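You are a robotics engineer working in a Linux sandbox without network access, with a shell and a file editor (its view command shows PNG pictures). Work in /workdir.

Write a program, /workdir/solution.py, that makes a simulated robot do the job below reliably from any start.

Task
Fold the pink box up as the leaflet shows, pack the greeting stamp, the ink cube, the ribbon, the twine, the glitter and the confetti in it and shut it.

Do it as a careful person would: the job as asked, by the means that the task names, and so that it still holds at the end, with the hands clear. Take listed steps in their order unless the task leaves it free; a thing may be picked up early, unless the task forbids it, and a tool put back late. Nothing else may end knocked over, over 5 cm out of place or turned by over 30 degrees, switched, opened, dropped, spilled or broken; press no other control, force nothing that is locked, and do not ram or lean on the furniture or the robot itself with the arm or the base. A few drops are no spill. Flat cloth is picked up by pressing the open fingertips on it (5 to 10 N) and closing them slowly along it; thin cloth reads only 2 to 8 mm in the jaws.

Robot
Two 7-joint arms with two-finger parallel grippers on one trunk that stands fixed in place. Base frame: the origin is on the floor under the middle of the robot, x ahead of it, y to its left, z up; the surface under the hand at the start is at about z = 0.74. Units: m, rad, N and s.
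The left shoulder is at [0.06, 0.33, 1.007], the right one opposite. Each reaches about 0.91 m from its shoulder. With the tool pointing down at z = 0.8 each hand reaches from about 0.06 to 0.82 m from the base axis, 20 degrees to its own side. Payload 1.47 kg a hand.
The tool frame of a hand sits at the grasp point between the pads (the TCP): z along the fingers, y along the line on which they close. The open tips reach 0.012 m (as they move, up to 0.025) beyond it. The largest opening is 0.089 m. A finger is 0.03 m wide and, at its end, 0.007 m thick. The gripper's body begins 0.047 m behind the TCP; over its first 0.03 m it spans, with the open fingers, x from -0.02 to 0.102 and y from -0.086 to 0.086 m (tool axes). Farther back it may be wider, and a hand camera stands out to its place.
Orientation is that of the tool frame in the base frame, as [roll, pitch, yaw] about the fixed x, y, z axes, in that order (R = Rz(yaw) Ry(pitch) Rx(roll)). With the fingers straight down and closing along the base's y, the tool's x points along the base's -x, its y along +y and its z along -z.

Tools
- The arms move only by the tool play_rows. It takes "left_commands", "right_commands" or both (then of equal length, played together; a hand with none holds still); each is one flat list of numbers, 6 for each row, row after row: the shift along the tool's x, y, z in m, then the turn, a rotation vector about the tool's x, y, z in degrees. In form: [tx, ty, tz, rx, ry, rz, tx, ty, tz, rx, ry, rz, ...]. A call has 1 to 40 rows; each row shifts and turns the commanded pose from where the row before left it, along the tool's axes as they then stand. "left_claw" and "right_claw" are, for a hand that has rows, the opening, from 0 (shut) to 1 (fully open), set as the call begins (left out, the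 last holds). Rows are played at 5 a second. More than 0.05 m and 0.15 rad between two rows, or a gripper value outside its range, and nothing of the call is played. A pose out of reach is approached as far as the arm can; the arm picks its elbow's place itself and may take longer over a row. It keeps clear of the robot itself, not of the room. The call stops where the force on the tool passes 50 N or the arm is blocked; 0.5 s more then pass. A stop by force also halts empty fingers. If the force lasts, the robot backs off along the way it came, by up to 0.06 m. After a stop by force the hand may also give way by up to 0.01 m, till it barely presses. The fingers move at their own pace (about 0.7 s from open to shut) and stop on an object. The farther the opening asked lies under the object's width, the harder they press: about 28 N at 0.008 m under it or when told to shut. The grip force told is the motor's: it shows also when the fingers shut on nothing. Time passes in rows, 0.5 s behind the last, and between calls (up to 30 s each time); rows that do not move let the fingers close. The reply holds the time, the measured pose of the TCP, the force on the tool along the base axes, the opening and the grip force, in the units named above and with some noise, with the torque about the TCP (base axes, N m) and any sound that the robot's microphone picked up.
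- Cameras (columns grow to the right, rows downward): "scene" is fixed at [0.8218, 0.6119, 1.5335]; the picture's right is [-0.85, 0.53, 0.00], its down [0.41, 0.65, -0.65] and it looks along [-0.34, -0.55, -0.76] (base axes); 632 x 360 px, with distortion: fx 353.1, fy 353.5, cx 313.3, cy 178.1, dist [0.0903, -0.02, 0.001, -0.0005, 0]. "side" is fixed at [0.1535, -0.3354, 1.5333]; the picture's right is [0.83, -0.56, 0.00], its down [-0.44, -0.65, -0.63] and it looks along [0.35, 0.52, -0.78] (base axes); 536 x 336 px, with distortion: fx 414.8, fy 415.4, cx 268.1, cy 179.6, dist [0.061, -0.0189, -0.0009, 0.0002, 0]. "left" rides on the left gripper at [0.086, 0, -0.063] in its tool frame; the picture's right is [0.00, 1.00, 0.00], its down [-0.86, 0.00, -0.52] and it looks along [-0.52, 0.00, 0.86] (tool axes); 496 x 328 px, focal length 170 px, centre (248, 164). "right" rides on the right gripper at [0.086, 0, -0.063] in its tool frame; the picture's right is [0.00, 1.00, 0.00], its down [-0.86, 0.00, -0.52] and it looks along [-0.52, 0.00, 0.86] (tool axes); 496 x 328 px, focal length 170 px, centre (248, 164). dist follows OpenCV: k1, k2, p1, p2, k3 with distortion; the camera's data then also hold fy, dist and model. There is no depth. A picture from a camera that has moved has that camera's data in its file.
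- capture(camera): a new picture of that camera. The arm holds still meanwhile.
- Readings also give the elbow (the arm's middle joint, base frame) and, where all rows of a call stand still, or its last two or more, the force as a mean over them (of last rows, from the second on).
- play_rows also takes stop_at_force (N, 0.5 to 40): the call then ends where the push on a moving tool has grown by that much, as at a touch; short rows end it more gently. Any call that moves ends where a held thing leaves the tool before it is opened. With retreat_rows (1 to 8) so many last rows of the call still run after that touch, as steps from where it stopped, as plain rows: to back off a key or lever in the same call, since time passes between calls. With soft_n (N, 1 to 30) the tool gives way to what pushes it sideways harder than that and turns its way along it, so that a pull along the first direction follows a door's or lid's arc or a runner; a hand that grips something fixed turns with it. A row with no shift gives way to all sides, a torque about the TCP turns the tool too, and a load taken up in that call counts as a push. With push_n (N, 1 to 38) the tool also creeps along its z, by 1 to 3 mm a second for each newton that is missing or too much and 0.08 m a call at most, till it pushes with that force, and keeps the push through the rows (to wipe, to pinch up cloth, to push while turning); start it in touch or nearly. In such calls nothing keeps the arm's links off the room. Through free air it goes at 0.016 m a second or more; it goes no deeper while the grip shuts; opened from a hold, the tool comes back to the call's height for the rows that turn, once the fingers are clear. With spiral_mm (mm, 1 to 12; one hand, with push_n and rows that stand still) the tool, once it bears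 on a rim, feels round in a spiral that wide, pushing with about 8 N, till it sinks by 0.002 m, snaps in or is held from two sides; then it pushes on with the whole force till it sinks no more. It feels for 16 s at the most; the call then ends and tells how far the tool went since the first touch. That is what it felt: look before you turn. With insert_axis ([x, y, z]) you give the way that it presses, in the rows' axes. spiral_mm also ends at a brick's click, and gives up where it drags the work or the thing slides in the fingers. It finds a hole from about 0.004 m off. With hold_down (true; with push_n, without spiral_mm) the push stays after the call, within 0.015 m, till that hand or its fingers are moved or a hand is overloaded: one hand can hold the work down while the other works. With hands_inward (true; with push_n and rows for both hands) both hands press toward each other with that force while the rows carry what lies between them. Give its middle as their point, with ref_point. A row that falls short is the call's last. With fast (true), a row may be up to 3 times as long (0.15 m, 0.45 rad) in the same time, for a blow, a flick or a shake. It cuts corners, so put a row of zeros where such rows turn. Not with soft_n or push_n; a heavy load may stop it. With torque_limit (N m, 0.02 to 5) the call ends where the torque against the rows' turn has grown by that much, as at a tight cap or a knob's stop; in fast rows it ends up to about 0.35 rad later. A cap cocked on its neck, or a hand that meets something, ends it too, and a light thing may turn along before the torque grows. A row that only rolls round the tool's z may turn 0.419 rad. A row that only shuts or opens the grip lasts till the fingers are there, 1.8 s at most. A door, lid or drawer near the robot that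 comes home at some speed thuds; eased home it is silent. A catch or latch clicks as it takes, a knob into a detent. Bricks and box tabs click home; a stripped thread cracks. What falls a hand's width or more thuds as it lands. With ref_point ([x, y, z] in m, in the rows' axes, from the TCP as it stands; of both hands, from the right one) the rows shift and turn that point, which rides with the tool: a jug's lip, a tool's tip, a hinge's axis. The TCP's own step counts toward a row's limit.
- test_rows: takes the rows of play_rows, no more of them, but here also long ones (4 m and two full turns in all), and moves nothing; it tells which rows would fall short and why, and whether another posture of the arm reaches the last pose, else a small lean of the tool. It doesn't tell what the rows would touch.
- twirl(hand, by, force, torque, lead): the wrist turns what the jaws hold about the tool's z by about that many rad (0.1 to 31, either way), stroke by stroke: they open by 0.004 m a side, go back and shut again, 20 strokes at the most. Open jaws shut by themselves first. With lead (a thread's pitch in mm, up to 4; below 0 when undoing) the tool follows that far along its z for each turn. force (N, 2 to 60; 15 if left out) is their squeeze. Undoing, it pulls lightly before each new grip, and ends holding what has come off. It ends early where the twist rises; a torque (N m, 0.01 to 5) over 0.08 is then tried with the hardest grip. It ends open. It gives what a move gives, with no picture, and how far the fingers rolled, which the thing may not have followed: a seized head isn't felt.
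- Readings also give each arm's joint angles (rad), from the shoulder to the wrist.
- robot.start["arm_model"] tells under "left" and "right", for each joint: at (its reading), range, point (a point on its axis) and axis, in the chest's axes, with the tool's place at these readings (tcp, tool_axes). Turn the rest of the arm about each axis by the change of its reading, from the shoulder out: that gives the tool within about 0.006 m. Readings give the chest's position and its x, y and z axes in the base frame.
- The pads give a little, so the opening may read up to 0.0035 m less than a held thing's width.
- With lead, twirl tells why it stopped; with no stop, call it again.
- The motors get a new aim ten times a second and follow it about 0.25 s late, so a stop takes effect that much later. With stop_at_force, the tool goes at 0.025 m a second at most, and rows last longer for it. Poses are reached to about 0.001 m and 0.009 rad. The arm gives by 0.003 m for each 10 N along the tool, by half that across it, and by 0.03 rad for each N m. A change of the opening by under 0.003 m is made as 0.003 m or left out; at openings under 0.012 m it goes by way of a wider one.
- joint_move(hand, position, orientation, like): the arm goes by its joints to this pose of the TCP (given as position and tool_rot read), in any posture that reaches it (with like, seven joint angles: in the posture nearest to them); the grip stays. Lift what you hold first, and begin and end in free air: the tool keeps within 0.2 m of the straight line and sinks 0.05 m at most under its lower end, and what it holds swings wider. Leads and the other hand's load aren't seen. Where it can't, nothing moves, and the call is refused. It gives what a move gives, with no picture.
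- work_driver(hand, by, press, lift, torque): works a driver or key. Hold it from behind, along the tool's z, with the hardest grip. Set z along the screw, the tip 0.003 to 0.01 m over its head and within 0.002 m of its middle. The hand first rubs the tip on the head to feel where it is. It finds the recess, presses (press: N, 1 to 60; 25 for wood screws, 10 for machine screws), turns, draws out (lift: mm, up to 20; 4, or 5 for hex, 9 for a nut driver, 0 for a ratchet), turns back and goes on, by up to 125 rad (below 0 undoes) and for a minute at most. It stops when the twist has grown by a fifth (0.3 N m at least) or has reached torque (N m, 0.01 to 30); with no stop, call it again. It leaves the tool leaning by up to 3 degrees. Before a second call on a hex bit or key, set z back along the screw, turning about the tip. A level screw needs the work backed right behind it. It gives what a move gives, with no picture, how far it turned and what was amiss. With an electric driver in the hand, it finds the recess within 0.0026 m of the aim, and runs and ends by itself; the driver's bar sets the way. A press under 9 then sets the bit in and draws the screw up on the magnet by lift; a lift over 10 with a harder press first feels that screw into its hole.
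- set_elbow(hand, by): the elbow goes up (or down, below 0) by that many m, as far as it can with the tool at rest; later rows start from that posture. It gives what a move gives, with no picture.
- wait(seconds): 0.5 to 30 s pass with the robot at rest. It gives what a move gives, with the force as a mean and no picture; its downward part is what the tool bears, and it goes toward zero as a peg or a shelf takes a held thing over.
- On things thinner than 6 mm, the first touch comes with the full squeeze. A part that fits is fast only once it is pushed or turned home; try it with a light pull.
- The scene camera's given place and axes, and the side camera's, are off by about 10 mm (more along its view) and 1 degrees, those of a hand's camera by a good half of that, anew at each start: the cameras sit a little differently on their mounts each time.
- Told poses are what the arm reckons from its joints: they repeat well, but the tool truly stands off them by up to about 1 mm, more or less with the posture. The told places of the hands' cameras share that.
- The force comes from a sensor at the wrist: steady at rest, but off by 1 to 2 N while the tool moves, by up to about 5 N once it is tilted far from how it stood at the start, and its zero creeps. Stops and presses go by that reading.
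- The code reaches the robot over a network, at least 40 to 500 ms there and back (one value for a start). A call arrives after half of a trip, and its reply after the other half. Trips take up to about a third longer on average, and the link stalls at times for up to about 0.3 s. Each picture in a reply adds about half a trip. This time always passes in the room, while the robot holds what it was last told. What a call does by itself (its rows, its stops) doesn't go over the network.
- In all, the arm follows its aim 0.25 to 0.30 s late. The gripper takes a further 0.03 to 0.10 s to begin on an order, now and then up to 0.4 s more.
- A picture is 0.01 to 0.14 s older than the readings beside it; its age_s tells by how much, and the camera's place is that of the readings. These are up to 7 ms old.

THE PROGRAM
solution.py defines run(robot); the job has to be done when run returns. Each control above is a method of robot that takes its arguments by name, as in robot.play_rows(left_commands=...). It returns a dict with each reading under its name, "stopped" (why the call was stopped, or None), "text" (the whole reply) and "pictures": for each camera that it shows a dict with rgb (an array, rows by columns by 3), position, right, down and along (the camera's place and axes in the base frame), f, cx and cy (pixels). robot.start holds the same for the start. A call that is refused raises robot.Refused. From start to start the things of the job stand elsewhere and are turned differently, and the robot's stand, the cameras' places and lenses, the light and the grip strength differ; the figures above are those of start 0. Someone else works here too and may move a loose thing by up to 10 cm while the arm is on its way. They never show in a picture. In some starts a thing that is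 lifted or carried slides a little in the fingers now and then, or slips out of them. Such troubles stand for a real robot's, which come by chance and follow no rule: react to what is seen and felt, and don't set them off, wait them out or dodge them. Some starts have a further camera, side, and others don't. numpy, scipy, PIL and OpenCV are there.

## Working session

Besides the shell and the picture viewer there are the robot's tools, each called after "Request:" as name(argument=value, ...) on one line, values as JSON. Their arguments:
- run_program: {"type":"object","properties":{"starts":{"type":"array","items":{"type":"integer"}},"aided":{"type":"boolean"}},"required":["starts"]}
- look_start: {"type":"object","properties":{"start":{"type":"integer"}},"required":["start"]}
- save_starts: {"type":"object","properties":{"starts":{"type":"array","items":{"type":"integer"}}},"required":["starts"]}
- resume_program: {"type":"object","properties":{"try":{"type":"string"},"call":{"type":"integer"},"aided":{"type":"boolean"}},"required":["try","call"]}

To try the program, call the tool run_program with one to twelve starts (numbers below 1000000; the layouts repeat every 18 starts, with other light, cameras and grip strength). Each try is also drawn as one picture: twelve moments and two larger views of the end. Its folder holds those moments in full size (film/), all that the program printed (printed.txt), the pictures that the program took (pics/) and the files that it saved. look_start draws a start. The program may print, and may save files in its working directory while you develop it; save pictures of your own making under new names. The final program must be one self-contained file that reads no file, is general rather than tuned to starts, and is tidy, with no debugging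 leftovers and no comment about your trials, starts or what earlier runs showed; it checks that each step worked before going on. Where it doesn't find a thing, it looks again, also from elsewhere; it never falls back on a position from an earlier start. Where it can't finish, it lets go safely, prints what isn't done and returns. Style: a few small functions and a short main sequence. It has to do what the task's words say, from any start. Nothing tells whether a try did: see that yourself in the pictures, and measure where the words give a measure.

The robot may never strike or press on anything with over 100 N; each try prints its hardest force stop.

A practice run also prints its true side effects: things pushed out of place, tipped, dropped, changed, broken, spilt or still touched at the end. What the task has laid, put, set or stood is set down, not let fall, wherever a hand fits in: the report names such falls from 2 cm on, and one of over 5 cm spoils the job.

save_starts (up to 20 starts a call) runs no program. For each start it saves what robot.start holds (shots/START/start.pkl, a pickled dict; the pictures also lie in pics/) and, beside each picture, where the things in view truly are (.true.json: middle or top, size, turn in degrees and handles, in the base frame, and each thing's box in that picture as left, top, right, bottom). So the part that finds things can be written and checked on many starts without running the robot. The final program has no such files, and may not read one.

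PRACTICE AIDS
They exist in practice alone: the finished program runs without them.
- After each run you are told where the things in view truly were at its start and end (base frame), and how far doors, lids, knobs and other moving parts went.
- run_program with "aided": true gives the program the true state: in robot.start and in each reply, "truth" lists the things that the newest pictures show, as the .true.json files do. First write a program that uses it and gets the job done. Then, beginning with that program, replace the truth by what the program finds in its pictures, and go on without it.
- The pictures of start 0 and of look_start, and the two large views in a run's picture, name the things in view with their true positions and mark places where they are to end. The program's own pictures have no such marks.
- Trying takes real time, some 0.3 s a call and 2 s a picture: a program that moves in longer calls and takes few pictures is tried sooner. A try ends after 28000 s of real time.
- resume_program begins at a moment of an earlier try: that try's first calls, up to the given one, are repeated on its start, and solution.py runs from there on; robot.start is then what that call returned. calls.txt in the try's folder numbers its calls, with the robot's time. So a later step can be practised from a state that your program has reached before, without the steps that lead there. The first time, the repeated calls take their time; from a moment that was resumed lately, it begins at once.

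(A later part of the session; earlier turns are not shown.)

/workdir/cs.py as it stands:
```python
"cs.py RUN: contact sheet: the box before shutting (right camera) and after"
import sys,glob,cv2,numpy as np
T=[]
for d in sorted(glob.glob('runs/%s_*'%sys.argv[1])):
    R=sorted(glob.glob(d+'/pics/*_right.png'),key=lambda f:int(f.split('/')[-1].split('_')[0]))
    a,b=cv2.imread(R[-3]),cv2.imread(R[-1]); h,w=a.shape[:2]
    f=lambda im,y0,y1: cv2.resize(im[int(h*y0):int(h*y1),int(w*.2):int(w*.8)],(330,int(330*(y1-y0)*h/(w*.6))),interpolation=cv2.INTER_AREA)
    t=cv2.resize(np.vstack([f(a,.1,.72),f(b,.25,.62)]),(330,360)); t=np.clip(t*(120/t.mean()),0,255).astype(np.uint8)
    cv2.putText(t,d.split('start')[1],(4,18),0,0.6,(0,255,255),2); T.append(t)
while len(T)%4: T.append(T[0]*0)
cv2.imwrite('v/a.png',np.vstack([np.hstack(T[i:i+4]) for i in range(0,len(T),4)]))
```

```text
truly, at the start (base frame, m): pink box middle [0.514, 0.093, 0.741], turned -75.0 degrees; greeting stamp middle [0.675, -0.171, 0.757], turned -176.0 degrees; pink box inside top [0.516, 0.093, 0.743], turned -75.0 degrees; ink cube middle [0.585, -0.173, 0.757], turned 170.0 degrees; ribbon middle [0.67, -0.348, 0.757], turned 169.0 degrees; twine middle [0.578, -0.346, 0.757], turned -172.0 degrees; glitter middle [0.675, -0.259, 0.757], turned -175.0 degrees; confetti middle [0.584, -0.256, 0.757], turned 172.0 degrees; pink box inner wall middle [0.375, 0.055, 0.741], turned to -0.0 degrees (shut 90.0, open 0.0); pink box wall top middle [0.401, 0.062, 0.741], turned to -0.0 degrees (shut 90.0, open 0.0); pink box front wall middle [0.427, 0.069, 0.741], turned to -0.0 degrees (shut 90.0, open 0.0); project board middle [0.627, -0.259, 0.744], turned 178.0 degrees; pink box right front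 ear middle [0.457, -0.052, 0.741], turned to -0.0 degrees (shut 90.0, open 0.0); pink box left front ear middle [0.392, 0.189, 0.741], turned to -0.0 degrees (shut 90.0, open 0.0); pink box right side middle [0.546, -0.028, 0.741], turned to 0.0 degrees (shut 90.0, open 0.0); pink box left side middle [0.481, 0.213, 0.741], turned to 0.0 degrees (shut 90.0, open 0.0)
truly, at the end (base frame, m): pink box middle [0.433, 0.18, 0.741], turned -86.0 degrees; greeting stamp middle [0.411, 0.178, 0.752], turned -87.0 degrees; pink box inside top [0.435, 0.18, 0.743], turned -86.0 degrees; ink cube middle [0.457, 0.186, 0.752], turned -86.0 degrees; ribbon middle [0.406, 0.238, 0.752], turned -97.0 degrees; twine middle [0.462, 0.124, 0.752], turned -78.0 degrees; glitter middle [0.415, 0.116, 0.752], turned -80.0 degrees; confetti middle [0.455, 0.243, 0.752], turned -111.0 degrees; pink box wall top middle [0.369, 0.176, 0.789], turned to 82.4 degrees (shut 90.0, open 0.0); pink box lid flap middle [0.378, 0.177, 0.772], turned to 87.8 degrees (shut 90.0, open 0.0); pink box front wall middle [0.366, 0.176, 0.765], turned to 89.4 degrees (shut 90.0, open 0.0); pink box inner wall middle [0.373, 0.176, 0.766], turned to 96.7 degrees (shut 90.0, open 0.0); pink box lid middle [0.44, 0.181, 0.79], turned to 91.7 degrees (shut 90.0, open 0.0); pink box back wall middle [0.5, 0.184, 0.765], turned to 87.3 degrees (shut 90.0, open 0.0); pink box left front ear middle [0.365, 0.249, 0.765], turned to 89.6 degrees (shut 90.0, open 0.0); pink box right front ear middle [0.374, 0.104, 0.766], turned to 89.6 degrees (shut 90.0, open 0.0)
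truly, parts that move: pink box inner wall turns from 90 (shut) to 0 (open) degrees: -0 at the start, -0 to 109.5 on the way, 96.7 at the end; pink box wall top turns from 90 (shut) to 0 (open) degrees: -0 at the start, -0 to 98.1 on the way, 82.4 at the end; pink box front wall turns from 90 (shut) to 0 (open) degrees: -0 at the start, -0 to 90.6 on the way, 89.4 at the end; pink box right front ear turns from 90 (shut) to 0 (open) degrees: -0 at the start, -9.8 to 95.7 on the way, 89.6 at the end; pink box left front ear turns from 90 (shut) to 0 (open) degrees: -0 at the start, -11.5 to 99.2 on the way, 89.6 at the end; pink box right side turns from 90 (shut) to 0 (open) degrees: 0 at the start, 0 to 139.2 on the way, 88.8 at the end; pink box left side turns from 90 (shut) to 0 (open) degrees: 0 at the start, 0 to 140 on the way, 89.3 at the end; pink box left back ear turns from 90 (shut) to 0 (open) degrees: 0 at the start, -11.5 to 172 on the way, 89.4 at the end
The box is folded, packed and shut.

start 228: the program ran to its end; ended at 752 s after 405 calls; force stops 0; side effects: none; picture: runs/061_start228/film.png
truly, at the start (base frame, m): pink box middle [0.608, 0.21, 0.741], turned 14.0 degrees; greeting stamp middle [0.712, -0.167, 0.757], turned 96.0 degrees; pink box inside top [0.608, 0.212, 0.743], turned 14.0 degrees; ink cube middle [0.706, -0.077, 0.757], turned 82.0 degrees; ribbon middle [0.534, -0.168, 0.757], turned 81.0 degrees; twine middle [0.533, -0.076, 0.757], turned 100.0 degrees; glitter middle [0.624, -0.171, 0.757], turned 98.0 degrees; confetti middle [0.623, -0.079, 0.757], turned 84.0 degrees; pink box left side middle [0.487, 0.181, 0.741], turned to 0.0 degrees (shut 90.0, open 0.0); pink box left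 front ear middle [0.509, 0.091, 0.741], turned to -0.0 degrees (shut 90.0, open 0.0); pink box left back ear middle [0.466, 0.268, 0.741], turned to 0.0 degrees (shut 90.0, open 0.0); pink box front wall middle [0.63, 0.122, 0.741], turned to -0.0 degrees (shut 90.0, open 0.0); pink box left lid wing middle [0.455, 0.356, 0.741], turned to 0.0 degrees (shut 90.0, open 0.0); pink box back wall middle [0.587, 0.298, 0.741], turned to -0.0 degrees (shut 90.0, open 0.0); pink box wall top middle [0.636, 0.096, 0.741], turned to -0.0 degrees (shut 90.0, open 0.0); pink box inner wall middle [0.642, 0.07, 0.741], turned to -0.0 degrees (shut 90.0, open 0.0)
truly, at the end (base frame, m): pink box middle [0.437, 0.182, 0.741], turned -90.0 degrees; greeting stamp middle [0.415, 0.178, 0.752], turned 180.0 degrees; pink box inside top [0.438, 0.182, 0.743], turned -90.0 degrees; ink cube middle [0.463, 0.186, 0.752], turned 180.0 degrees; ribbon middle [0.413, 0.242, 0.752], turned 156.0 degrees; twine middle [0.464, 0.126, 0.752], turned 159.0 degrees; glitter middle [0.416, 0.12, 0.752], turned 172.0 degrees; confetti middle [0.464, 0.244, 0.752], turned 144.0 degrees; pink box wall top middle [0.373, 0.182, 0.789], turned to 82.2 degrees (shut 90.0, open 0.0); pink box lid flap middle [0.381, 0.182, 0.772], turned to 88.0 degrees (shut 90.0, open 0.0); pink box front wall middle [0.37, 0.182, 0.765], turned to 89.4 degrees (shut 90.0, open 0.0); pink box inner wall middle [0.377, 0.182, 0.766], turned to 96.9 degrees (shut 90.0, open 0.0); pink box lid middle [0.444, 0.182, 0.79], turned to 91.3 degrees (shut 90.0, open 0.0); pink box back wall middle [0.504, 0.182, 0.765], turned to 87.2 degrees (shut 90.0, open 0.0); pink box left front ear middle [0.373, 0.255, 0.765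], turned to 89.6 degrees (shut 90.0, open 0.0); pink box right front ear middle [0.373, 0.11, 0.766], turned to 89.6 degrees (shut 90.0, open 0.0)
truly, parts that move: pink box left side turns from 90 (shut) to 0 (open) degrees: 0 at the start, 0 to 139.7 on the way, 89.3 at the end; pink box left front ear turns from 90 (shut) to 0 (open) degrees: -0 at the start, -10.9 to 99.4 on the way, 89.6 at the end; pink box left back ear turns from 90 (shut) to 0 (open) degrees: 0 at the start, -10.9 to 171.7 on the way, 89.4 at the end; pink box front wall turns from 90 (shut) to 0 (open) degrees: -0 at the start, -0 to 90.5 on the way, 89.4 at the end; pink box left lid wing turns from 90 (shut) to 0 (open) degrees: 0 at the start, 0 to 165.3 on the way, 95.1 at the end; pink box back wall turns from 90 (shut) to 0 (open) degrees: -0 at the start, -0.1 to 90.5 on the way, 87.2 at the end; pink box wall top turns from 90 (shut) to 0 (open) degrees: -0 at the start, -0 to 97.9 on the way, 82.2 at the end; pink box inner wall turns from 90 (shut) to 0 (open) degrees: -0 at the start, -0 to 107.2 on the way, 96.9 at the end
The box is folded, packed and shut.

start 229: the program ran to its end; ended at 734 s after 406 calls; force stops 0; side effects: none; picture: runs/061_start229/film.png
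truly, at the start (base frame, m): pink box middle [0.572, 0.28, 0.741], turned 41.0 degrees; greeting stamp middle [0.664, -0.236, 0.757], turned 69.0 degrees; pink box inside top [0.571, 0.282, 0.743], turned 41.0 degrees; ink cube middle [0.701, -0.154, 0.757], turned 55.0 degrees; ribbon middle [0.506, -0.154, 0.757], turned 54.0 degrees; twine middle [0.548, -0.072, 0.757], turned 72.0 degrees; glitter middle [0.585, -0.198, 0.757], turned 70.0 degrees; confetti middle [0.627, -0.116, 0.757], turned 56.0 degrees; napkin middle [0.443, -0.619, 0.761], its own corners [[0.454, -0.574, 0.74], [0.497, -0.665, 0.747], [0.377, -0.732, 0.74], [0.33, -0.566, 0.74]], 35% lying open; pink box left side middle [0.478, 0.198, 0.741], turned to 0.0 degrees (shut 90.0, open 0.0); pink box left back ear middle [0.419, 0.266, 0.741], turned to 0.0 degrees (shut 90.0, open 0.0); pink box left front ear middle [0.538, 0.129, 0.741], turned to -0.0 degrees (shut 90.0, open 0.0); pink box left lid wing middle [0.369, 0.34, 0.741], turned to 0.0 degrees (shut 90.0, open 0.0); pink box back wall middle [0.513, 0.349, 0.741], turned to -0.0 degrees (shut 90.0, open 0.0); pink box front wall middle [0.631, 0.212, 0.741], turned to -0.0 degrees (shut 90.0, open 0.0); pink box wall top middle [0.649, 0.192, 0.741], turned to -0.0 degrees (shut 90.0, open 0.0)
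truly, at the end (base frame, m): pink box middle [0.401, 0.181, 0.741], turned -86.0 degrees; greeting stamp middle [0.379, 0.175, 0.752], turned -177.0 degrees; pink box inside top [0.403, 0.181, 0.743], turned -86.0 degrees; ink cube middle [0.428, 0.187, 0.752], turned 93.0 degrees; ribbon middle [0.374, 0.24, 0.752], turned 132.0 degrees; twine middle [0.431, 0.126, 0.752], turned 136.0 degrees; glitter middle [0.382, 0.116, 0.752], turned 148.0 degrees; confetti middle [0.425, 0.246, 0.752], turned 135.0 degrees; pink box wall top middle [0.338, 0.177, 0.789], turned to 82.3 degrees (shut 90.0, open 0.0); pink box lid flap middle [0.346, 0.178, 0.773], turned to 88.2 degrees (shut 90.0, open 0.0); pink box front wall middle [0.334, 0.177, 0.765], turned to 89.4 degrees (shut 90.0, open 0.0); pink box inner wall middle [0.341, 0.178, 0.766], turned to 96.8 degrees (shut 90.0, open 0.0); pink box lid middle [0.408, 0.182, 0.79], turned to 91.1 degrees (shut 90.0, open 0.0); pink box right front ear middle [0.342, 0.105, 0.766], turned to 89.6 degrees (shut 90.0, open 0.0); pink box left front ear middle [0.333, 0.25, 0.765], turned to 89.6 degrees (shut 90.0, open 0.0); pink box back wall middle [0.469, 0.186, 0.765], turned to 87.2 degrees (shut 90.0, open 0.0)
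truly, parts that move: pink box left side turns from 90 (shut) to 0 (open) degrees: 0 at the start, 0 to 139.5 on the way, 89.2 at the end; pink box left back ear turns from 90 (shut) to 0 (open) degrees: 0 at the start, -10.4 to 172 on the way, 89.4 at the end; pink box left front ear turns from 90 (shut) to 0 (open) degrees: -0 at the start, -10.5 to 100.1 on the way, 89.6 at the end; pink box left lid wing turns from 90 (shut) to 0 (open) degrees: 0 at the start, 0 to 165.8 on the way, 95.2 at the end; pink box back wall turns from 90 (shut) to 0 (open) degrees: -0 at the start, -0.4 to 90.6 on the way, 87.2 at the end; pink box front wall turns from 90 (shut) to 0 (open) degrees: -0 at the start, -0 to 90.6 on the way, 89.4 at the end; pink box wall top turns from 90 (shut) to 0 (open) degrees: -0 at the start, -0 to 98.3 on the way, 82.3 at the end; pink box lid turns from 90 (shut) to 0 (open) degrees: -0 at the start, -0.4 to 91.1 on the way, 91.1 at the end
The box is folded, packed and shut.

start 230: the program ran to its end; ended at 695 s after 393 calls; force stops 0; side effects: none; picture: runs/061_start230/film.png
truly, at the start (base frame, m): pink box middle [0.537, 0.252, 0.741], turned -15.0 degrees; greeting stamp middle [0.553, -0.278, 0.757], turned 0.0 degrees; pink box inside top [0.537, 0.253, 0.743], turned -15.0 degrees; ink cube middle [0.643, -0.283, 0.757], turned -14.0 degrees; ribbon middle [0.573, -0.101, 0.757], turned -15.0 degrees; twine middle [0.664, -0.111, 0.757], turned 3.0 degrees; glitter middle [0.56, -0.19, 0.757], turned 1.0 degrees; confetti middle [0.651, -0.2, 0.757], turned -13.0 degrees; pink box front wall middle [0.513, 0.165, 0.741], turned to -0.0 degrees (shut 90.0, open 0.0); pink box wall top middle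 [0.506, 0.139, 0.741], turned to -0.0 degrees (shut 90.0, open 0.0); pink box inner wall middle [0.499, 0.113, 0.741], turned to -0.0 degrees (shut 90.0, open 0.0); pink box left front ear middle [0.392, 0.195, 0.741], turned to -0.0 degrees (shut 90.0, open 0.0); pink box left side middle [0.416, 0.285, 0.741], turned to 0.0 degrees (shut 90.0, open 0.0); pink box right front ear middle [0.633, 0.13, 0.741], turned to -0.0 degrees (shut 90.0, open 0.0); pink box back wall middle [0.561, 0.339, 0.741], turned to -0.0 degrees (shut 90.0, open 0.0); pink box right side middle [0.658, 0.219, 0.741], turned to 0.0 degrees (shut 90.0, open 0.0)
truly, at the end (base frame, m): pink box middle [0.401, 0.186, 0.741], turned -86.0 degrees; greeting stamp middle [0.381, 0.177, 0.752], turned 94.0 degrees; pink box inside top [0.403, 0.186, 0.743], turned -86.0 degrees; ink cube middle [0.429, 0.193, 0.752], turned 94.0 degrees; ribbon middle [0.376, 0.244, 0.752], turned 49.0 degrees; twine middle [0.432, 0.131, 0.752], turned 83.0 degrees; glitter middle [0.385, 0.123, 0.752], turned 83.0 degrees; confetti middle [0.422, 0.251, 0.752], turned 66.0 degrees; pink box wall top middle [0.338, 0.182, 0.789], turned to 82.8 degrees (shut 90.0, open 0.0); pink box lid flap middle [0.346, 0.182, 0.772], turned to 87.9 degrees (shut 90.0, open 0.0); pink box front wall middle [0.334, 0.181, 0.765], turned to 89.4 degrees (shut 90.0, open 0.0); pink box inner wall middle [0.342, 0.182, 0.766], turned to 96.2 degrees (shut 90.0, open 0.0); pink box lid middle [0.408, 0.186, 0.79], turned to 91.5 degrees (shut 90.0, open 0.0); pink box back wall middle [0.469, 0.19, 0.765], turned to 87.2 degrees (shut 90.0, open 0.0); pink box left front ear middle [0.333, 0.254, 0.766], turned to 89.6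 degrees (shut 90.0, open 0.0); pink box right front ear middle [0.343, 0.109, 0.766], turned to 89.6 degrees (shut 90.0, open 0.0)
truly, parts that move: pink box front wall turns from 90 (shut) to 0 (open) degrees: -0 at the start, -0 to 90.5 on the way, 89.4 at the end; pink box wall top turns from 90 (shut) to 0 (open) degrees: -0 at the start, -0 to 98 on the way, 82.8 at the end; pink box inner wall turns from 90 (shut) to 0 (open) degrees: -0 at the start, -0 to 106.5 on the way, 96.2 at the end; pink box left front ear turns from 90 (shut) to 0 (open) degrees: -0 at the start, -9.8 to 98.5 on the way, 89.6 at the end; pink box left side turns from 90 (shut) to 0 (open) degrees: 0 at the start, 0 to 139.2 on the way, 88.9 at the end; pink box right front ear turns from 90 (shut) to 0 (open) degrees: -0 at the start, -8.6 to 96.3 on the way, 89.6 at the end; pink box back wall turns from 90 (shut) to 0 (open) degrees: -0 at the start, -0.4 to 90.5 on the way, 87.2 at the end; pink box right side turns from 90 (shut) to 0 (open) degrees: 0 at the start, 0 to 138.6 on the way, 88.8 at the end
The box is folded, packed and shut.

start 231: the program ran to its end; ended at 721 s after 389 calls; force stops 0; side effects: none; picture: runs/061_start231/film.png
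truly, at the start (base frame, m): pink box middle [0.464, 0.157, 0.741], turned -107.0 degrees; greeting stamp middle [0.562, -0.281, 0.757], turned 82.0 degrees; pink box inside top [0.466, 0.156, 0.743], turned -107.0 degrees; ink cube middle [0.579, -0.192, 0.757], turned 68.0 degrees; ribbon middle [0.389, -0.237, 0.757], turned 67.0 degrees; twine middle [0.412, -0.147, 0.757], turned 85.0 degrees; glitter middle [0.476, -0.262, 0.757], turned 83.0 degrees; confetti middle [0.498, -0.173, 0.757], turned 69.0 degrees; pink box right front ear middle [0.34, 0.063, 0.741], turned to -0.0 degrees (shut 90.0, open 0.0); pink box front wall middle [0.378, 0.183, 0.741], turned to -0.0 degrees (shut 90.0, open 0.0); pink box wall top middle [0.352, 0.19, 0.741], turned to -0.0 degrees (shut 90.0, open 0.0); pink box inner wall middle [0.327, 0.198, 0.741], turned to -0.0 degrees (shut 90.0, open 0.0); pink box right side middle [0.428, 0.037, 0.741], turned to 0.0 degrees (shut 90.0, open 0.0); project board middle [0.486, -0.215, 0.744], turned 76.0 degrees; pink box right back ear middle [0.514, 0.011, 0.741], turned to 0.0 degrees (shut 90.0, open 0.0); pink box back wall middle [0.551, 0.131, 0.741], turned to -0.0 degrees (shut 90.0, open 0.0)
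truly, at the end (base frame, m): pink box middle [0.403, 0.184, 0.741], turned -87.0 degrees; greeting stamp middle [0.384, 0.179, 0.752], turned -176.0 degrees; pink box inside top [0.405, 0.184, 0.743], turned -87.0 degrees; ink cube middle [0.432, 0.191, 0.752], turned -176.0 degrees; ribbon middle [0.378, 0.244, 0.752], turned 117.0 degrees; twine middle [0.435, 0.129, 0.752], turned 149.0 degrees; confetti middle [0.429, 0.249, 0.752], turned 148.0 degrees; pink box wall top middle [0.34, 0.181, 0.789], turned to 82.4 degrees (shut 90.0, open 0.0); pink box lid flap middle [0.348, 0.181, 0.776], turned to 89.2 degrees (shut 90.0, open 0.0); pink box front wall middle [0.337, 0.18, 0.765], turned to 89.4 degrees (shut 90.0, open 0.0); pink box inner wall middle [0.344, 0.181, 0.766], turned to 96.7 degrees (shut 90.0, open 0.0); pink box lid middle [0.411, 0.184, 0.792], turned to 89.8 degrees (shut 90.0, open 0.0); pink box back wall middle [0.471, 0.187, 0.765], turned to 87.1 degrees (shut 90.0, open 0.0); pink box right front ear middle [0.344, 0.108, 0.766], turned to 89.6 degrees (shut 90.0, open 0.0); pink box left front ear middle [0.336, 0.253, 0.766], turned to 89.6 degrees (shut 90.0, open 0.0); pink box left back ear middle [0.463, 0.263, 0.765], turned to 89.3 degrees (shut 90.0, open 0.0)
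truly, parts that move: pink box right front ear turns from 90 (shut) to 0 (open) degrees: -0 at the start, -9.3 to 97 on the way, 89.6 at the end; pink box front wall turns from 90 (shut) to 0 (open) degrees: -0 at the start, -0 to 90.5 on the way, 89.4 at the end; pink box wall top turns from 90 (shut) to 0 (open) degrees: -0 at the start, -0 to 98.4 on the way, 82.4 at the end; pink box inner wall turns from 90 (shut) to 0 (open) degrees: -0 at the start, -0 to 108.9 on the way, 96.7 at the end; pink box right side turns from 90 (shut) to 0 (open) degrees: 0 at the start, 0 to 139 on the way, 88.8 at the end; pink box right back ear turns from 90 (shut) to 0 (open) degrees: 0 at the start, -9.3 to 172 on the way, 89.3 at the end; pink box back wall turns from 90 (shut) to 0 (open) degrees: -0 at the start, -0.3 to 90.5 on the way, 87.1 at the end; pink box left front ear turns from 90 (shut) to 0 (open) degrees: -0 at the start, -7.7 to 100.2 on the way, 89.6 at the end
The box is folded, packed and shut.

start 232: the program ran to its end; ended at 745 s after 418 calls; force stops 0; side effects: none; picture: runs/061_start232/film.png
truly, at the start (base frame, m): pink box middle [0.478, 0.109, 0.741], turned 98.0 degrees; greeting stamp middle [0.424, -0.105, 0.757], turned -169.0 degrees; pink box inside top [0.476, 0.109, 0.743], turned 98.0 degrees; ink cube middle [0.335, -0.118, 0.757], turned 177.0 degrees; ribbon middle [0.44, -0.282, 0.757], turned 176.0 degrees; twine middle [0.349, -0.291, 0.757], turned -165.0 degrees; glitter middle [0.435, -0.192, 0.757], turned -168.0 degrees; confetti middle [0.343, -0.201, 0.757], turned 179.0 degrees; pink box back wall middle [0.389, 0.096, 0.741], turned to -0.0 degrees (shut 90.0, open 0.0); pink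 box left side middle [0.496, -0.015, 0.741], turned to 0.0 degrees (shut 90.0, open 0.0); pink box front wall middle [0.567, 0.122, 0.741], turned to -0.0 degrees (shut 90.0, open 0.0); pink box left back ear middle [0.408, -0.028, 0.741], turned to 0.0 degrees (shut 90.0, open 0.0); pink box wall top middle [0.594, 0.126, 0.741], turned to -0.0 degrees (shut 90.0, open 0.0); pink box right side middle [0.459, 0.233, 0.741], turned to 0.0 degrees (shut 90.0, open 0.0); pink box lid middle [0.305, 0.083, 0.741], turned to 0.0 degrees (shut 90.0, open 0.0); pink box right back ear middle [0.371, 0.219, 0.741], turned to 0.0 degrees (shut 90.0, open 0.0)
truly, at the end (base frame, m): pink box middle [0.402, 0.183, 0.741], turned -87.0 degrees; greeting stamp middle [0.381, 0.18, 0.752], turned -87.0 degrees; pink box inside top [0.403, 0.183, 0.743], turned -87.0 degrees; ink cube middle [0.428, 0.189, 0.752], turned -86.0 degrees; ribbon middle [0.376, 0.241, 0.752], turned -91.0 degrees; twine middle [0.431, 0.128, 0.752], turned -87.0 degrees; glitter middle [0.385, 0.119, 0.752], turned -90.0 degrees; confetti middle [0.426, 0.246, 0.752], turned -119.0 degrees; pink box wall top middle [0.338, 0.18, 0.789], turned to 82.4 degrees (shut 90.0, open 0.0); pink box front wall middle [0.335, 0.18, 0.765], turned to 89.4 degrees (shut 90.0, open 0.0); pink box lid flap middle [0.347, 0.18, 0.771], turned to 87.5 degrees (shut 90.0, open 0.0); pink box inner wall middle [0.342, 0.18, 0.766], turned to 96.6 degrees (shut 90.0, open 0.0); pink box lid middle [0.409, 0.183, 0.789], turned to 91.9 degrees (shut 90.0, open 0.0); pink box back wall middle [0.469, 0.186, 0.765], turned to 87.3 degrees (shut 90.0, open 0.0); pink box right front ear middle [0.342, 0.107, 0.765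], turned to 89.6 degrees (shut 90.0, open 0.0); pink box left front ear middle [0.335, 0.253, 0.765], turned to 89.6 degrees (shut 90.0, open 0.0)
truly, parts that move: pink box back wall turns from 90 (shut) to 0 (open) degrees: -0 at the start, -0.4 to 90.5 on the way, 87.3 at the end; pink box left side turns from 90 (shut) to 0 (open) degrees: 0 at the start, 0 to 140.2 on the way, 89.3 at the end; pink box front wall turns from 90 (shut) to 0 (open) degrees: -0 at the start, -0 to 90.6 on the way, 89.4 at the end; pink box left back ear turns from 90 (shut) to 0 (open) degrees: 0 at the start, -11.8 to 172 on the way, 89.4 at the end; pink box wall top turns from 90 (shut) to 0 (open) degrees: -0 at the start, -0 to 98 on the way, 82.4 at the end; pink box right side turns from 90 (shut) to 0 (open) degrees: 0 at the start, 0 to 139.6 on the way, 88.8 at the end; pink box lid turns from 90 (shut) to 0 (open) degrees: 0 at the start, -0.8 to 91.9 on the way, 91.9 at the end; pink box right back ear turns from 90 (shut) to 0 (open) degrees: 0 at the start, -10.6 to 172 on the way, 89.4 at the end
The box is folded, packed and shut.

start 233: the program ran to its end; ended at 821 s after 393 calls; force stops 0; side effects: none; picture: runs/061_start233/film.png
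truly, at the start (base frame, m): pink box middle [0.546, 0.185, 0.741], turned 4.0 degrees; greeting stamp middle [0.691, -0.173, 0.757], turned 106.0 degrees; pink box inside top [0.546, 0.187, 0.743], turned 4.0 degrees; ink cube middle [0.67, -0.086, 0.757], turned 92.0 degrees; ribbon middle [0.516, -0.205, 0.757], turned 91.0 degrees; twine middle [0.5, -0.114, 0.757], turned 110.0 degrees; glitter middle [0.605, -0.192, 0.757], turned 107.0 degrees; confetti middle [0.589, -0.101, 0.757], turned 94.0 degrees; pink box left front ear middle [0.428, 0.085, 0.741], turned to -0.0 degrees (shut 90.0, open 0.0); pink box left side middle [0.421, 0.177, 0.741], turned to 0.0 degrees (shut 90.0, open 0.0); pink box front wall middle [0.553, 0.095, 0.741], turned to -0.0 degrees (shut 90.0, open 0.0); pink box wall top middle [0.554, 0.069, 0.741], turned to -0.0 degrees (shut 90.0, open 0.0); pink box inner wall middle [0.556, 0.042, 0.741], turned to -0.0 degrees (shut 90.0, open 0.0); pink box left back ear middle [0.415, 0.266, 0.741], turned to 0.0 degrees (shut 90.0, open 0.0); pink box back wall middle [0.54, 0.275, 0.741], turned to -0.0 degrees (shut 90.0, open 0.0); project board middle [0.595, -0.145, 0.744], turned 100.0 degrees
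truly, at the end (base frame, m): pink box middle [0.404, 0.182, 0.741], turned -86.0 degrees; greeting stamp middle [0.385, 0.177, 0.752], turned -176.0 degrees; pink box inside top [0.405, 0.182, 0.743], turned -86.0 degrees; ink cube middle [0.431, 0.189, 0.752], turned -176.0 degrees; ribbon middle [0.377, 0.239, 0.752], turned 171.0 degrees; twine middle [0.435, 0.126, 0.752], turned 174.0 degrees; glitter middle [0.388, 0.118, 0.752], turned -173.0 degrees; confetti middle [0.427, 0.245, 0.752], turned 158.0 degrees; pink box wall top middle [0.34, 0.177, 0.789], turned to 83.2 degrees (shut 90.0, open 0.0); pink box lid flap middle [0.349, 0.178, 0.773], turned to 88.3 degrees (shut 90.0, open 0.0); pink box front wall middle [0.337, 0.177, 0.765], turned to 89.4 degrees (shut 90.0, open 0.0); pink box inner wall middle [0.344, 0.177, 0.766], turned to 95.9 degrees (shut 90.0, open 0.0); pink box lid middle [0.411, 0.182, 0.79], turned to 91.1 degrees (shut 90.0, open 0.0); pink box back wall middle [0.471, 0.186, 0.765], turned to 87.2 degrees (shut 90.0, open 0.0); pink box right front ear middle [0.345, 0.105, 0.766], turned to 89.6 degrees (shut 90.0, open 0.0); pink box left front ear middle [0.335, 0.25, 0.766], turned to 89.6 degrees (shut 90.0, open 0.0)
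truly, parts that move: pink box left front ear turns from 90 (shut) to 0 (open) degrees: -0 at the start, -9.4 to 102 on the way, 89.6 at the end; pink box left side turns from 90 (shut) to 0 (open) degrees: 0 at the start, 0 to 139 on the way, 89 at the end; pink box front wall turns from 90 (shut) to 0 (open) degrees: -0 at the start, -0 to 90.5 on the way, 89.4 at the end; pink box wall top turns from 90 (shut) to 0 (open) degrees: -0 at the start, -0 to 98.5 on the way, 83.2 at the end; pink box inner wall turns from 90 (shut) to 0 (open) degrees: -0 at the start, -0 to 102.6 on the way, 95.9 at the end; pink box left back ear turns from 90 (shut) to 0 (open) degrees: 0 at the start, -9.4 to 172 on the way, 89.3 at the end; pink box back wall turns from 90 (shut) to 0 (open) degrees: -0 at the start, -0.3 to 90.5 on the way, 87.2 at the end; pink box left lid wing turns from 90 (shut) to 0 (open) degrees: 0 at the start, 0 to 165.5 on the way, 95.8 at the end
The box is folded, packed and shut.

start 234: the program ran to its end; ended at 796 s after 399 calls; force stops 0; side effects: none; picture: runs/061_start234/film.png
truly, at the start (base frame, m): pink box middle [0.427, 0.223, 0.741], turned -42.0 degrees; greeting stamp middle [0.494, -0.064, 0.757], turned -89.0 degrees; pink box inside top [0.428, 0.224, 0.743], turned -42.0 degrees; ink cube middle [0.491, -0.154, 0.757], turned -103.0 degrees; ribbon middle [0.671, -0.08, 0.757], turned -104.0 degrees; twine middle [0.663, -0.171, 0.757], turned -86.0 degrees; glitter middle [0.582, -0.069, 0.757], turned -88.0 degrees; confetti middle [0.574, -0.16, 0.757], turned -102.0 degrees; pink box back wall middle [0.486, 0.291, 0.741], turned to -0.0 degrees (shut 90.0, open 0.0); pink box right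 side middle [0.52, 0.14, 0.741], turned to 0.0 degrees (shut 90.0, open 0.0); pink box right back ear middle [0.58, 0.207, 0.741], turned to 0.0 degrees (shut 90.0, open 0.0); pink box front wall middle [0.367, 0.155, 0.741], turned to -0.0 degrees (shut 90.0, open 0.0); pink box lid middle [0.543, 0.354, 0.741], turned to -0.0 degrees (shut 90.0, open 0.0); pink box left side middle [0.333, 0.306, 0.741], turned to 0.0 degrees (shut 90.0, open 0.0); pink box left back ear middle [0.393, 0.373, 0.741], turned to 0.0 degrees (shut 90.0, open 0.0); pink box wall top middle [0.349, 0.135, 0.741], turned to -0.0 degrees (shut 90.0, open 0.0)
truly, at the end (base frame, m): pink box middle [0.403, 0.184, 0.741], turned -87.0 degrees; greeting stamp middle [0.382, 0.18, 0.752], turned -177.0 degrees; pink box inside top [0.405, 0.184, 0.743], turned -87.0 degrees; ribbon middle [0.377, 0.243, 0.752], turned -25.0 degrees; twine middle [0.433, 0.13, 0.752], turned -7.0 degrees; glitter middle [0.386, 0.121, 0.752], turned -24.0 degrees; confetti middle [0.427, 0.248, 0.752], turned -24.0 degrees; pink box wall top middle [0.34, 0.18, 0.789], turned to 83.1 degrees (shut 90.0, open 0.0); pink box lid flap middle [0.348, 0.181, 0.773], turned to 88.3 degrees (shut 90.0, open 0.0); pink box front wall middle [0.336, 0.18, 0.765], turned to 89.4 degrees (shut 90.0, open 0.0); pink box inner wall middle [0.343, 0.181, 0.766], turned to 96.0 degrees (shut 90.0, open 0.0); pink box lid middle [0.41, 0.184, 0.79], turned to 91.0 degrees (shut 90.0, open 0.0); pink box back wall middle [0.471, 0.187, 0.765], turned to 87.2 degrees (shut 90.0, open 0.0); pink box left front ear middle [0.336, 0.253, 0.766], turned to 89.6 degrees (shut 90.0, open 0.0); pink box left back ear middle [0.462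, 0.263, 0.765], turned to 89.3 degrees (shut 90.0, open 0.0); pink box right back ear middle [0.47, 0.112, 0.765], turned to 89.4 degrees (shut 90.0, open 0.0)
truly, parts that move: pink box back wall turns from 90 (shut) to 0 (open) degrees: -0 at the start, -0.4 to 90.5 on the way, 87.2 at the end; pink box right side turns from 90 (shut) to 0 (open) degrees: 0 at the start, 0 to 138.6 on the way, 88.8 at the end; pink box right back ear turns from 90 (shut) to 0 (open) degrees: 0 at the start, -8.6 to 172 on the way, 89.4 at the end; pink box front wall turns from 90 (shut) to 0 (open) degrees: -0 at the start, -0 to 90.5 on the way, 89.4 at the end; pink box lid turns from 90 (shut) to 0 (open) degrees: -0 at the start, -0.8 to 91 on the way, 91 at the end; pink box left side turns from 90 (shut) to 0 (open) degrees: 0 at the start, 0 to 138.8 on the way, 89.1 at the end; pink box left back ear turns from 90 (shut) to 0 (open) degrees: 0 at the start, -8.9 to 172 on the way, 89.3 at the end; pink box wall top turns from 90 (shut) to 0 (open) degrees: -0 at the start, -0 to 98.3 on the way, 83.1 at the end
The box is folded, packed and shut.

start 235: the program ran to its end; ended at 650 s after 381 calls; force stops 0; side effects: none; picture: runs/061_start235/film.png
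truly, at the start (base frame, m): pink box middle [0.462, 0.108, 0.741], turned -55.0 degrees; greeting stamp middle [0.461, -0.142, 0.757], turned 174.0 degrees; pink box inside top [0.463, 0.109, 0.743], turned -55.0 degrees; ink cube middle [0.372, -0.127, 0.757], turned 160.0 degrees; ribbon middle [0.422, -0.315, 0.757], turned 159.0 degrees; twine middle [0.332, -0.296, 0.757], turned 177.0 degrees; glitter middle [0.445, -0.228, 0.757], turned 175.0 degrees; confetti middle [0.355, -0.208, 0.757], turned 161.0 degrees; pink box right side middle [0.533, 0.005, 0.741], turned to 0.0 degrees (shut 90.0, open 0.0); pink box right front ear middle [0.457, -0.048, 0.741], turned to -0.0 degrees (shut 90.0, open 0.0); pink box right back ear middle [0.607, 0.056, 0.741], turned to 0.0 degrees (shut 90.0, open 0.0); project board middle [0.397, -0.22, 0.744], turned 168.0 degrees; pink box front wall middle [0.387, 0.056, 0.741], turned to -0.0 degrees (shut 90.0, open 0.0); pink box back wall middle [0.536, 0.159, 0.741], turned to -0.0 degrees (shut 90.0, open 0.0); pink box wall top middle [0.365, 0.041, 0.741], turned to -0.0 degrees (shut 90.0, open 0.0); pink box inner wall middle [0.344, 0.026, 0.741], turned to -0.0 degrees (shut 90.0, open 0.0)
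truly, at the end (base frame, m): pink box middle [0.405, 0.177, 0.741], turned -86.0 degrees; greeting stamp middle [0.385, 0.172, 0.752], turned -176.0 degrees; pink box inside top [0.406, 0.178, 0.743], turned -86.0 degrees; ink cube middle [0.431, 0.183, 0.752], turned -176.0 degrees; ribbon middle [0.378, 0.236, 0.752], turned -107.0 degrees; twine middle [0.433, 0.12, 0.752], turned -90.0 degrees; glitter middle [0.386, 0.113, 0.752], turned -107.0 degrees; confetti middle [0.427, 0.241, 0.752], turned -120.0 degrees; pink box wall top middle [0.341, 0.173, 0.789], turned to 82.2 degrees (shut 90.0, open 0.0); pink box lid flap middle [0.35, 0.174, 0.775], turned to 88.8 degrees (shut 90.0, open 0.0); pink box front wall middle [0.338, 0.173, 0.765], turned to 89.4 degrees (shut 90.0, open 0.0); pink box inner wall middle [0.345, 0.174, 0.766], turned to 96.8 degrees (shut 90.0, open 0.0); pink box lid middle [0.412, 0.178, 0.791], turned to 90.3 degrees (shut 90.0, open 0.0); pink box right front ear middle [0.346, 0.101, 0.766], turned to 89.6 degrees (shut 90.0, open 0.0); pink box back wall middle [0.472, 0.182, 0.765], turned to 87.1 degrees (shut 90.0, open 0.0); pink box left front ear middle [0.337, 0.246, 0.766], turned to 89.6 degrees (shut 90.0, open 0.0)
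truly, parts that move: pink box right side turns from 90 (shut) to 0 (open) degrees: 0 at the start, 0 to 138.3 on the way, 88.8 at the end; pink box right front ear turns from 90 (shut) to 0 (open) degrees: -0 at the start, -8 to 97.5 on the way, 89.6 at the end; pink box right back ear turns from 90 (shut) to 0 (open) degrees: 0 at the start, -7.9 to 172 on the way, 89.3 at the end; pink box front wall turns from 90 (shut) to 0 (open) degrees: -0 at the start, -0 to 90.5 on the way, 89.4 at the end; pink box back wall turns from 90 (shut) to 0 (open) degrees: -0 at the start, -0.4 to 90.5 on the way, 87.1 at the end; pink box wall top turns from 90 (shut) to 0 (open) degrees: -0 at the start, -0 to 97.9 on the way, 82.2 at the end; pink box inner wall turns from 90 (shut) to 0 (open) degrees: -0 at the start, -0 to 108.8 on the way, 96.8 at the end; pink box left back ear turns from 90 (shut) to 0 (open) degrees: 0 at the start, -9.1 to 172 on the way, 89.3 at the end
The box is folded, packed and shut.
```

```bash
cd /workdir && python3 cs.py 061 && cmp solution.py final_2.py && echo same && grep -nE "truth|open\(|pickle|imwrite|imread|np\.load|np\.save" solution.py; for d in runs/060_* runs/061_*; do echo "$d: $(cat $d/printed.txt | tr '\n' '|')"; done; sed -n '/^def run/,$p' solution.py
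```

```text
same
runs/060_start212: The box is folded, packed and shut.|
runs/060_start213: The box is folded, packed and shut.|
runs/060_start214: The box is folded, packed and shut.|
runs/060_start215: The box is folded, packed and shut.|
runs/060_start216: The box is folded, packed and shut.|
runs/060_start217: The box is folded, packed and shut.|
runs/060_start218: The box is folded, packed and shut.|
runs/060_start219: The box is folded, packed and shut.|
runs/060_start220: The box is folded, packed and shut.|
runs/060_start221: The box is folded, packed and shut.|
runs/060_start222: The box is folded, packed and shut.|
runs/060_start223: The box is folded, packed and shut.|
runs/061_start224: The box is folded, packed and shut.|
runs/061_start225: The box is folded, packed and shut.|
runs/061_start226: The box is folded, packed and shut.|
runs/061_start227: The box is folded, packed and shut.|
runs/061_start228: The box is folded, packed and shut.|
runs/061_start229: The box is folded, packed and shut.|
runs/061_start230: The box is folded, packed and shut.|
runs/061_start231: The box is folded, packed and shut.|
runs/061_start232: The box is folded, packed and shut.|
runs/061_start233: The box is folded, packed and shut.|
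runs/061_start234: The box is folded, packed and shut.|
runs/061_start235: The box is folded, packed and shut.|
def run(robot):
    rig, to_do = Rig(robot), list(STEPS)
    try:
        while to_do:
            STEPS[to_do[0]](rig)
            to_do.pop(0)
        print('The box is folded, packed and shut.')
    except Failed as reason:
        print(f'Stopped, as {reason}. Not done: {", ".join(to_do)}.')
        for hand in HANDS:
            with suppress(Failed):
                let_go(rig, hand)
```

View /workdir/v/a.png

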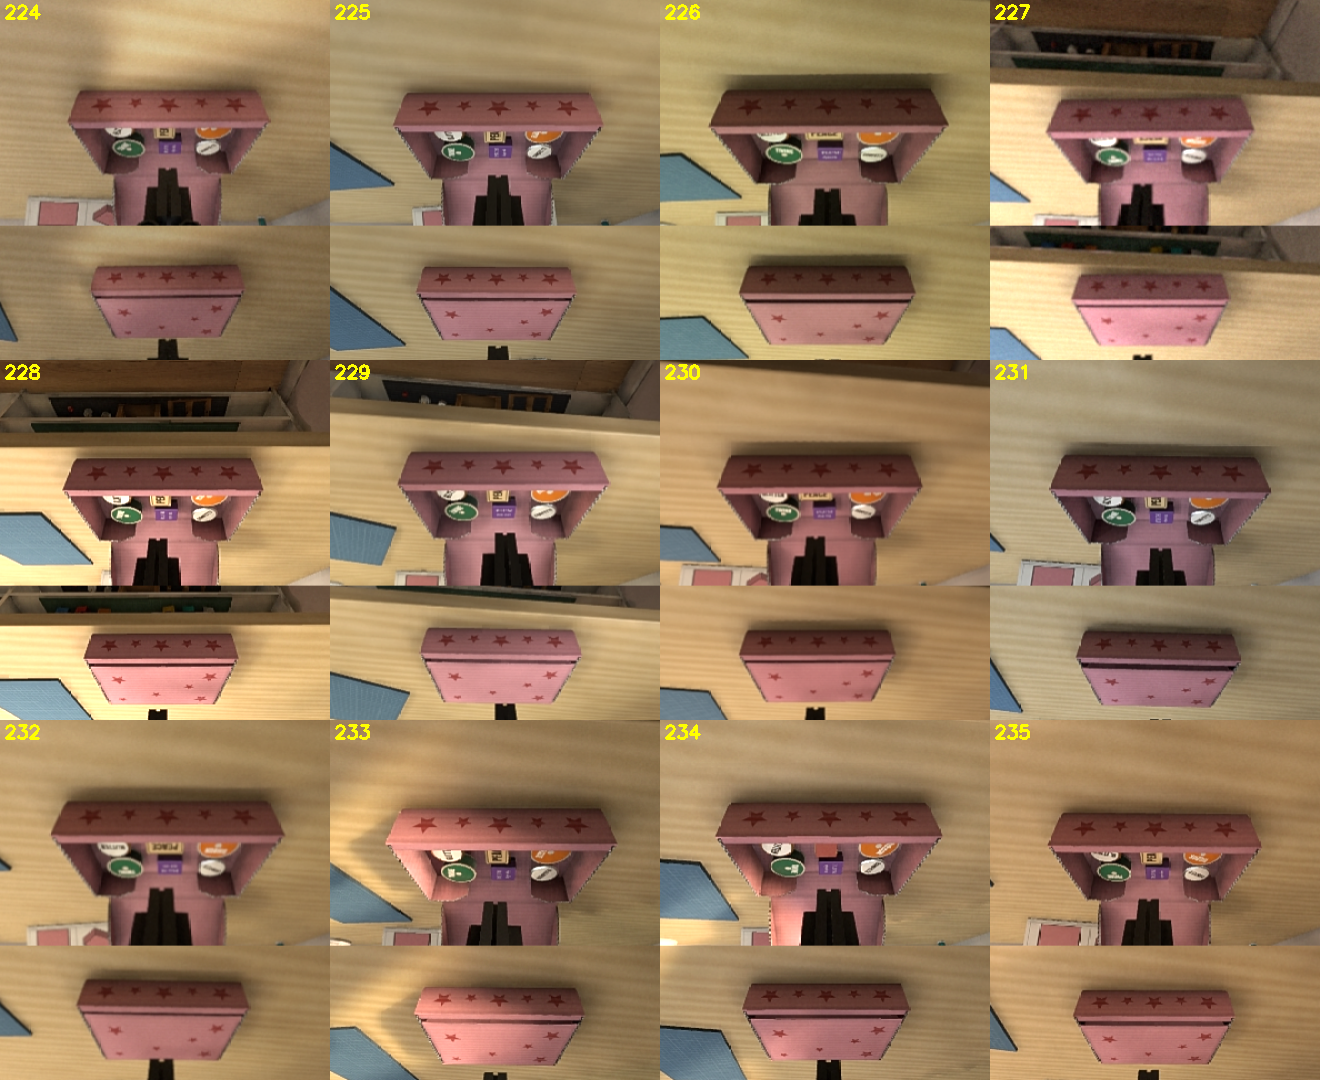

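```bash
cd /workdir && ls runs/061_start234 runs/061_start234/pics | tr '\n' ' '; echo; wc -l runs/061_start234/calls.txt; sed -n 1,3p runs/061_start234/calls.txt | cut -c1-300; grep -n "^def \|^STEPS\|^class " solution.py
```

```text
runs/061_start234: calls.txt film film.png pics printed.txt solution.py  runs/061_start234/pics: 000_left.json 000_left.png 000_right.json 000_right.png 000_scene.json 000_scene.png 000_side.json 000_side.png 005_left.json 005_left.png 006_right.json 006_right.png 008_left.json 008_left.png 009_right.json 009_right.png 012_left.json 012_left.png 013_right.json 013_right.png 016_left.json 016_left.png 017_right.json 017_right.png 020_left.json 020_left.png 021_right.json 021_right.png 032_left.json 032_left.png 033_right.json 033_right.png 036_left.json 036_left.png 037_right.json 037_right.png 043_right.json 043_right.png 058_right.json 058_right.png 065_right.json 065_right.png 066_left.json 066_left.png 072_left.json 072_left.png 086_left.json 086_left.png 106_left.json 106_left.png 107_right.json 107_right.png 110_left.json 110_left.png 111_right.json 111_right.png 116_right.json 116_right.png 137_left.json 137_left.png 138_right.json 138_right.png 142_left.json 142_left.png 143_right.json 143_right.png 157_right.json 157_right.png 165_left.json 165_left.png 166_right.json 166_right.png 180_left.json 180_left.png 205_left.json 205_left.png 217_left.json 217_left.png 218_right.json 218_right.png 223_right.json 223_right.png 237_right.json 237_right.png 242_right.json 242_right.png 243_left.json 243_left.png 249_left.json 249_left.png 262_left.json 262_left.png 276_left.json 276_left.png 282_left.json 282_left.png 284_left.json 284_left.png 291_left.json 291_left.png 294_right.json 294_right.png 297_right.json 297_right.png 308_right.json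 308_right.png 310_right.json 310_right.png 313_right.json 313_right.png 315_right.json 315_right.png 327_right.json 327_right.png 335_right.json 335_right.png 346_right.json 346_right.png 354_right.json 354_right.png 365_right.json 365_right.png 373_right.json 373_right.png 384_right.json 384_right.png 392_right.json 392_right.png 403_right.json 403_right.png 411_right.json 411_right.png 422_right.json 422_right.png 429_left.json 429_left.png 430_right.json 430_right.png 436_left.json 436_left.png 437_right.json 437_right.png 448_left.json 448_left.png 449_right.json 449_right.png 
399 runs/061_start234/calls.txt
1 2.4 s joint_move
2 4.8 s joint_move
3 6.2 s play_rows
22:class Failed(Exception):
28:def sin(a):
32:def cos(a):
36:def wrap(a):
40:def heading(v):
44:def rot(axis, a):
48:def tool(camera, lean=0, towards=0):
53:def tip_length(opening):
58:def tip_at(point, R, opening=0, finger=None, along=0):
64:def shifted(pose, by):
68:def backed(pose, by):
72:def turned(pose, pivot, axis, a):
79:def mirrored(outline):
83:def strip(half0, y0, half1, y1):
87:def blank_panels():
112:def rim_points(outline, spacing=15):
125:def box_frame(box):
129:def box_slabs(box):
145:def table_grid():
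150:def grid_cell(points):
154:def commonest(colours):
161:class View:
222:def telling(view, box):
231:def blurred(image, sigma):
237:def largest_patch(mask):
243:def misfit(views, box):
254:def fit(views, box, spreads, blurs=(6, 3, 1.5, 1.5)):
281:def search(views, box, turns):
302:class Table:
339:def wrist_angle(hand, pose):
344:def within_reach(hand, pose):
352:def turn_between(R, Q):
356:def in_rows(start, waypoints, step):
372:class Rig:
572:def survey_poses(rig, station):
576:def survey(rig):
594:def on_table(places, points):
601:def place_of(box):
605:def place_cost(table, stage, places):
613:def best_place(table, stage):
618:def about(places, point):
623:def slide_way(start, ends, count):
629:def edge_grips():
635:def stance_suits(table, hand, grip, stance, way):
654:def plan_stroke(table, start, goal):
674:def moved_to(rig, pose, place):
680:def slide_blank(rig, end, grip, stances):
708:def place_blank(rig):
723:def other(hand):
727:def corner_at(point, R):
733:def expect(rig, name, low, high):
738:def hold_card(rig, hand, spot, R, ready):
752:def lift_edge(rig, hand, finger, out, length, force, opening):
769:def raise_side(rig, hand):
783:def bend_ear(rig, hand, out, crease):
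807:def over_side(hand):
811:def hold_base_for(rig, hand):
818:def fold_sides(rig):
832:def fold_ears(rig):
845:def start_front_crease(rig):
873:def roll_front(rig):
908:def lock_front(rig):
943:def take_front_wall(rig, pitch):
961:def drag_box(rig, grip, stage):
968:def raise_back_wall(rig):
982:def crease_lid_panel(rig, hand, name, place, R, force, fold, rest):
1007:def crease_lid(rig):
1019:def set_tray_down(rig):
1048:def top_kernels(name, yaw):
1062:def edge_directions(view, grid, mounts, blur):
1070:def locate(view, mounts, name, middle, radius, height, others):
1091:def outside_by(rig, place):
1096:def in_box(rig, place):
1100:def floor_under(rig, place):
1104:def other_places(rig, name):
1110:def sight(rig, view, name, middle, radius):
1118:def overlooking(rig, point, turn, height=210):
1126:def tell_tins_apart(rig, view):
1135:def find_item(rig, name):
1153:def item_corners(name):
1161:def resting_poses(name):
1171:def outline_match(view, mounts, edges, points, middle):
1181:def match_fallen(rig, views, name, middle):
1198:def plan_grasp(rig, name, turns=None):
1224:def take(rig, name, width, camera, tilt):
1251:def pick_up(rig, name):
1268:def lay_flat(rig, width):
1280:def pick_up_fallen(rig, name):
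1297:def put_in(rig, name, width, tilt):
1330:def pack_item(rig, name):
1341:def pack(rig):
1352:def on_lid(angle, along, inside=0):
1357:def bring_lid_down(rig):
1401:def shut_lid(rig):
1412:STEPS = {'find the flat box': survey,
1426:def let_go(rig, hand):
1434:def run(robot):
```

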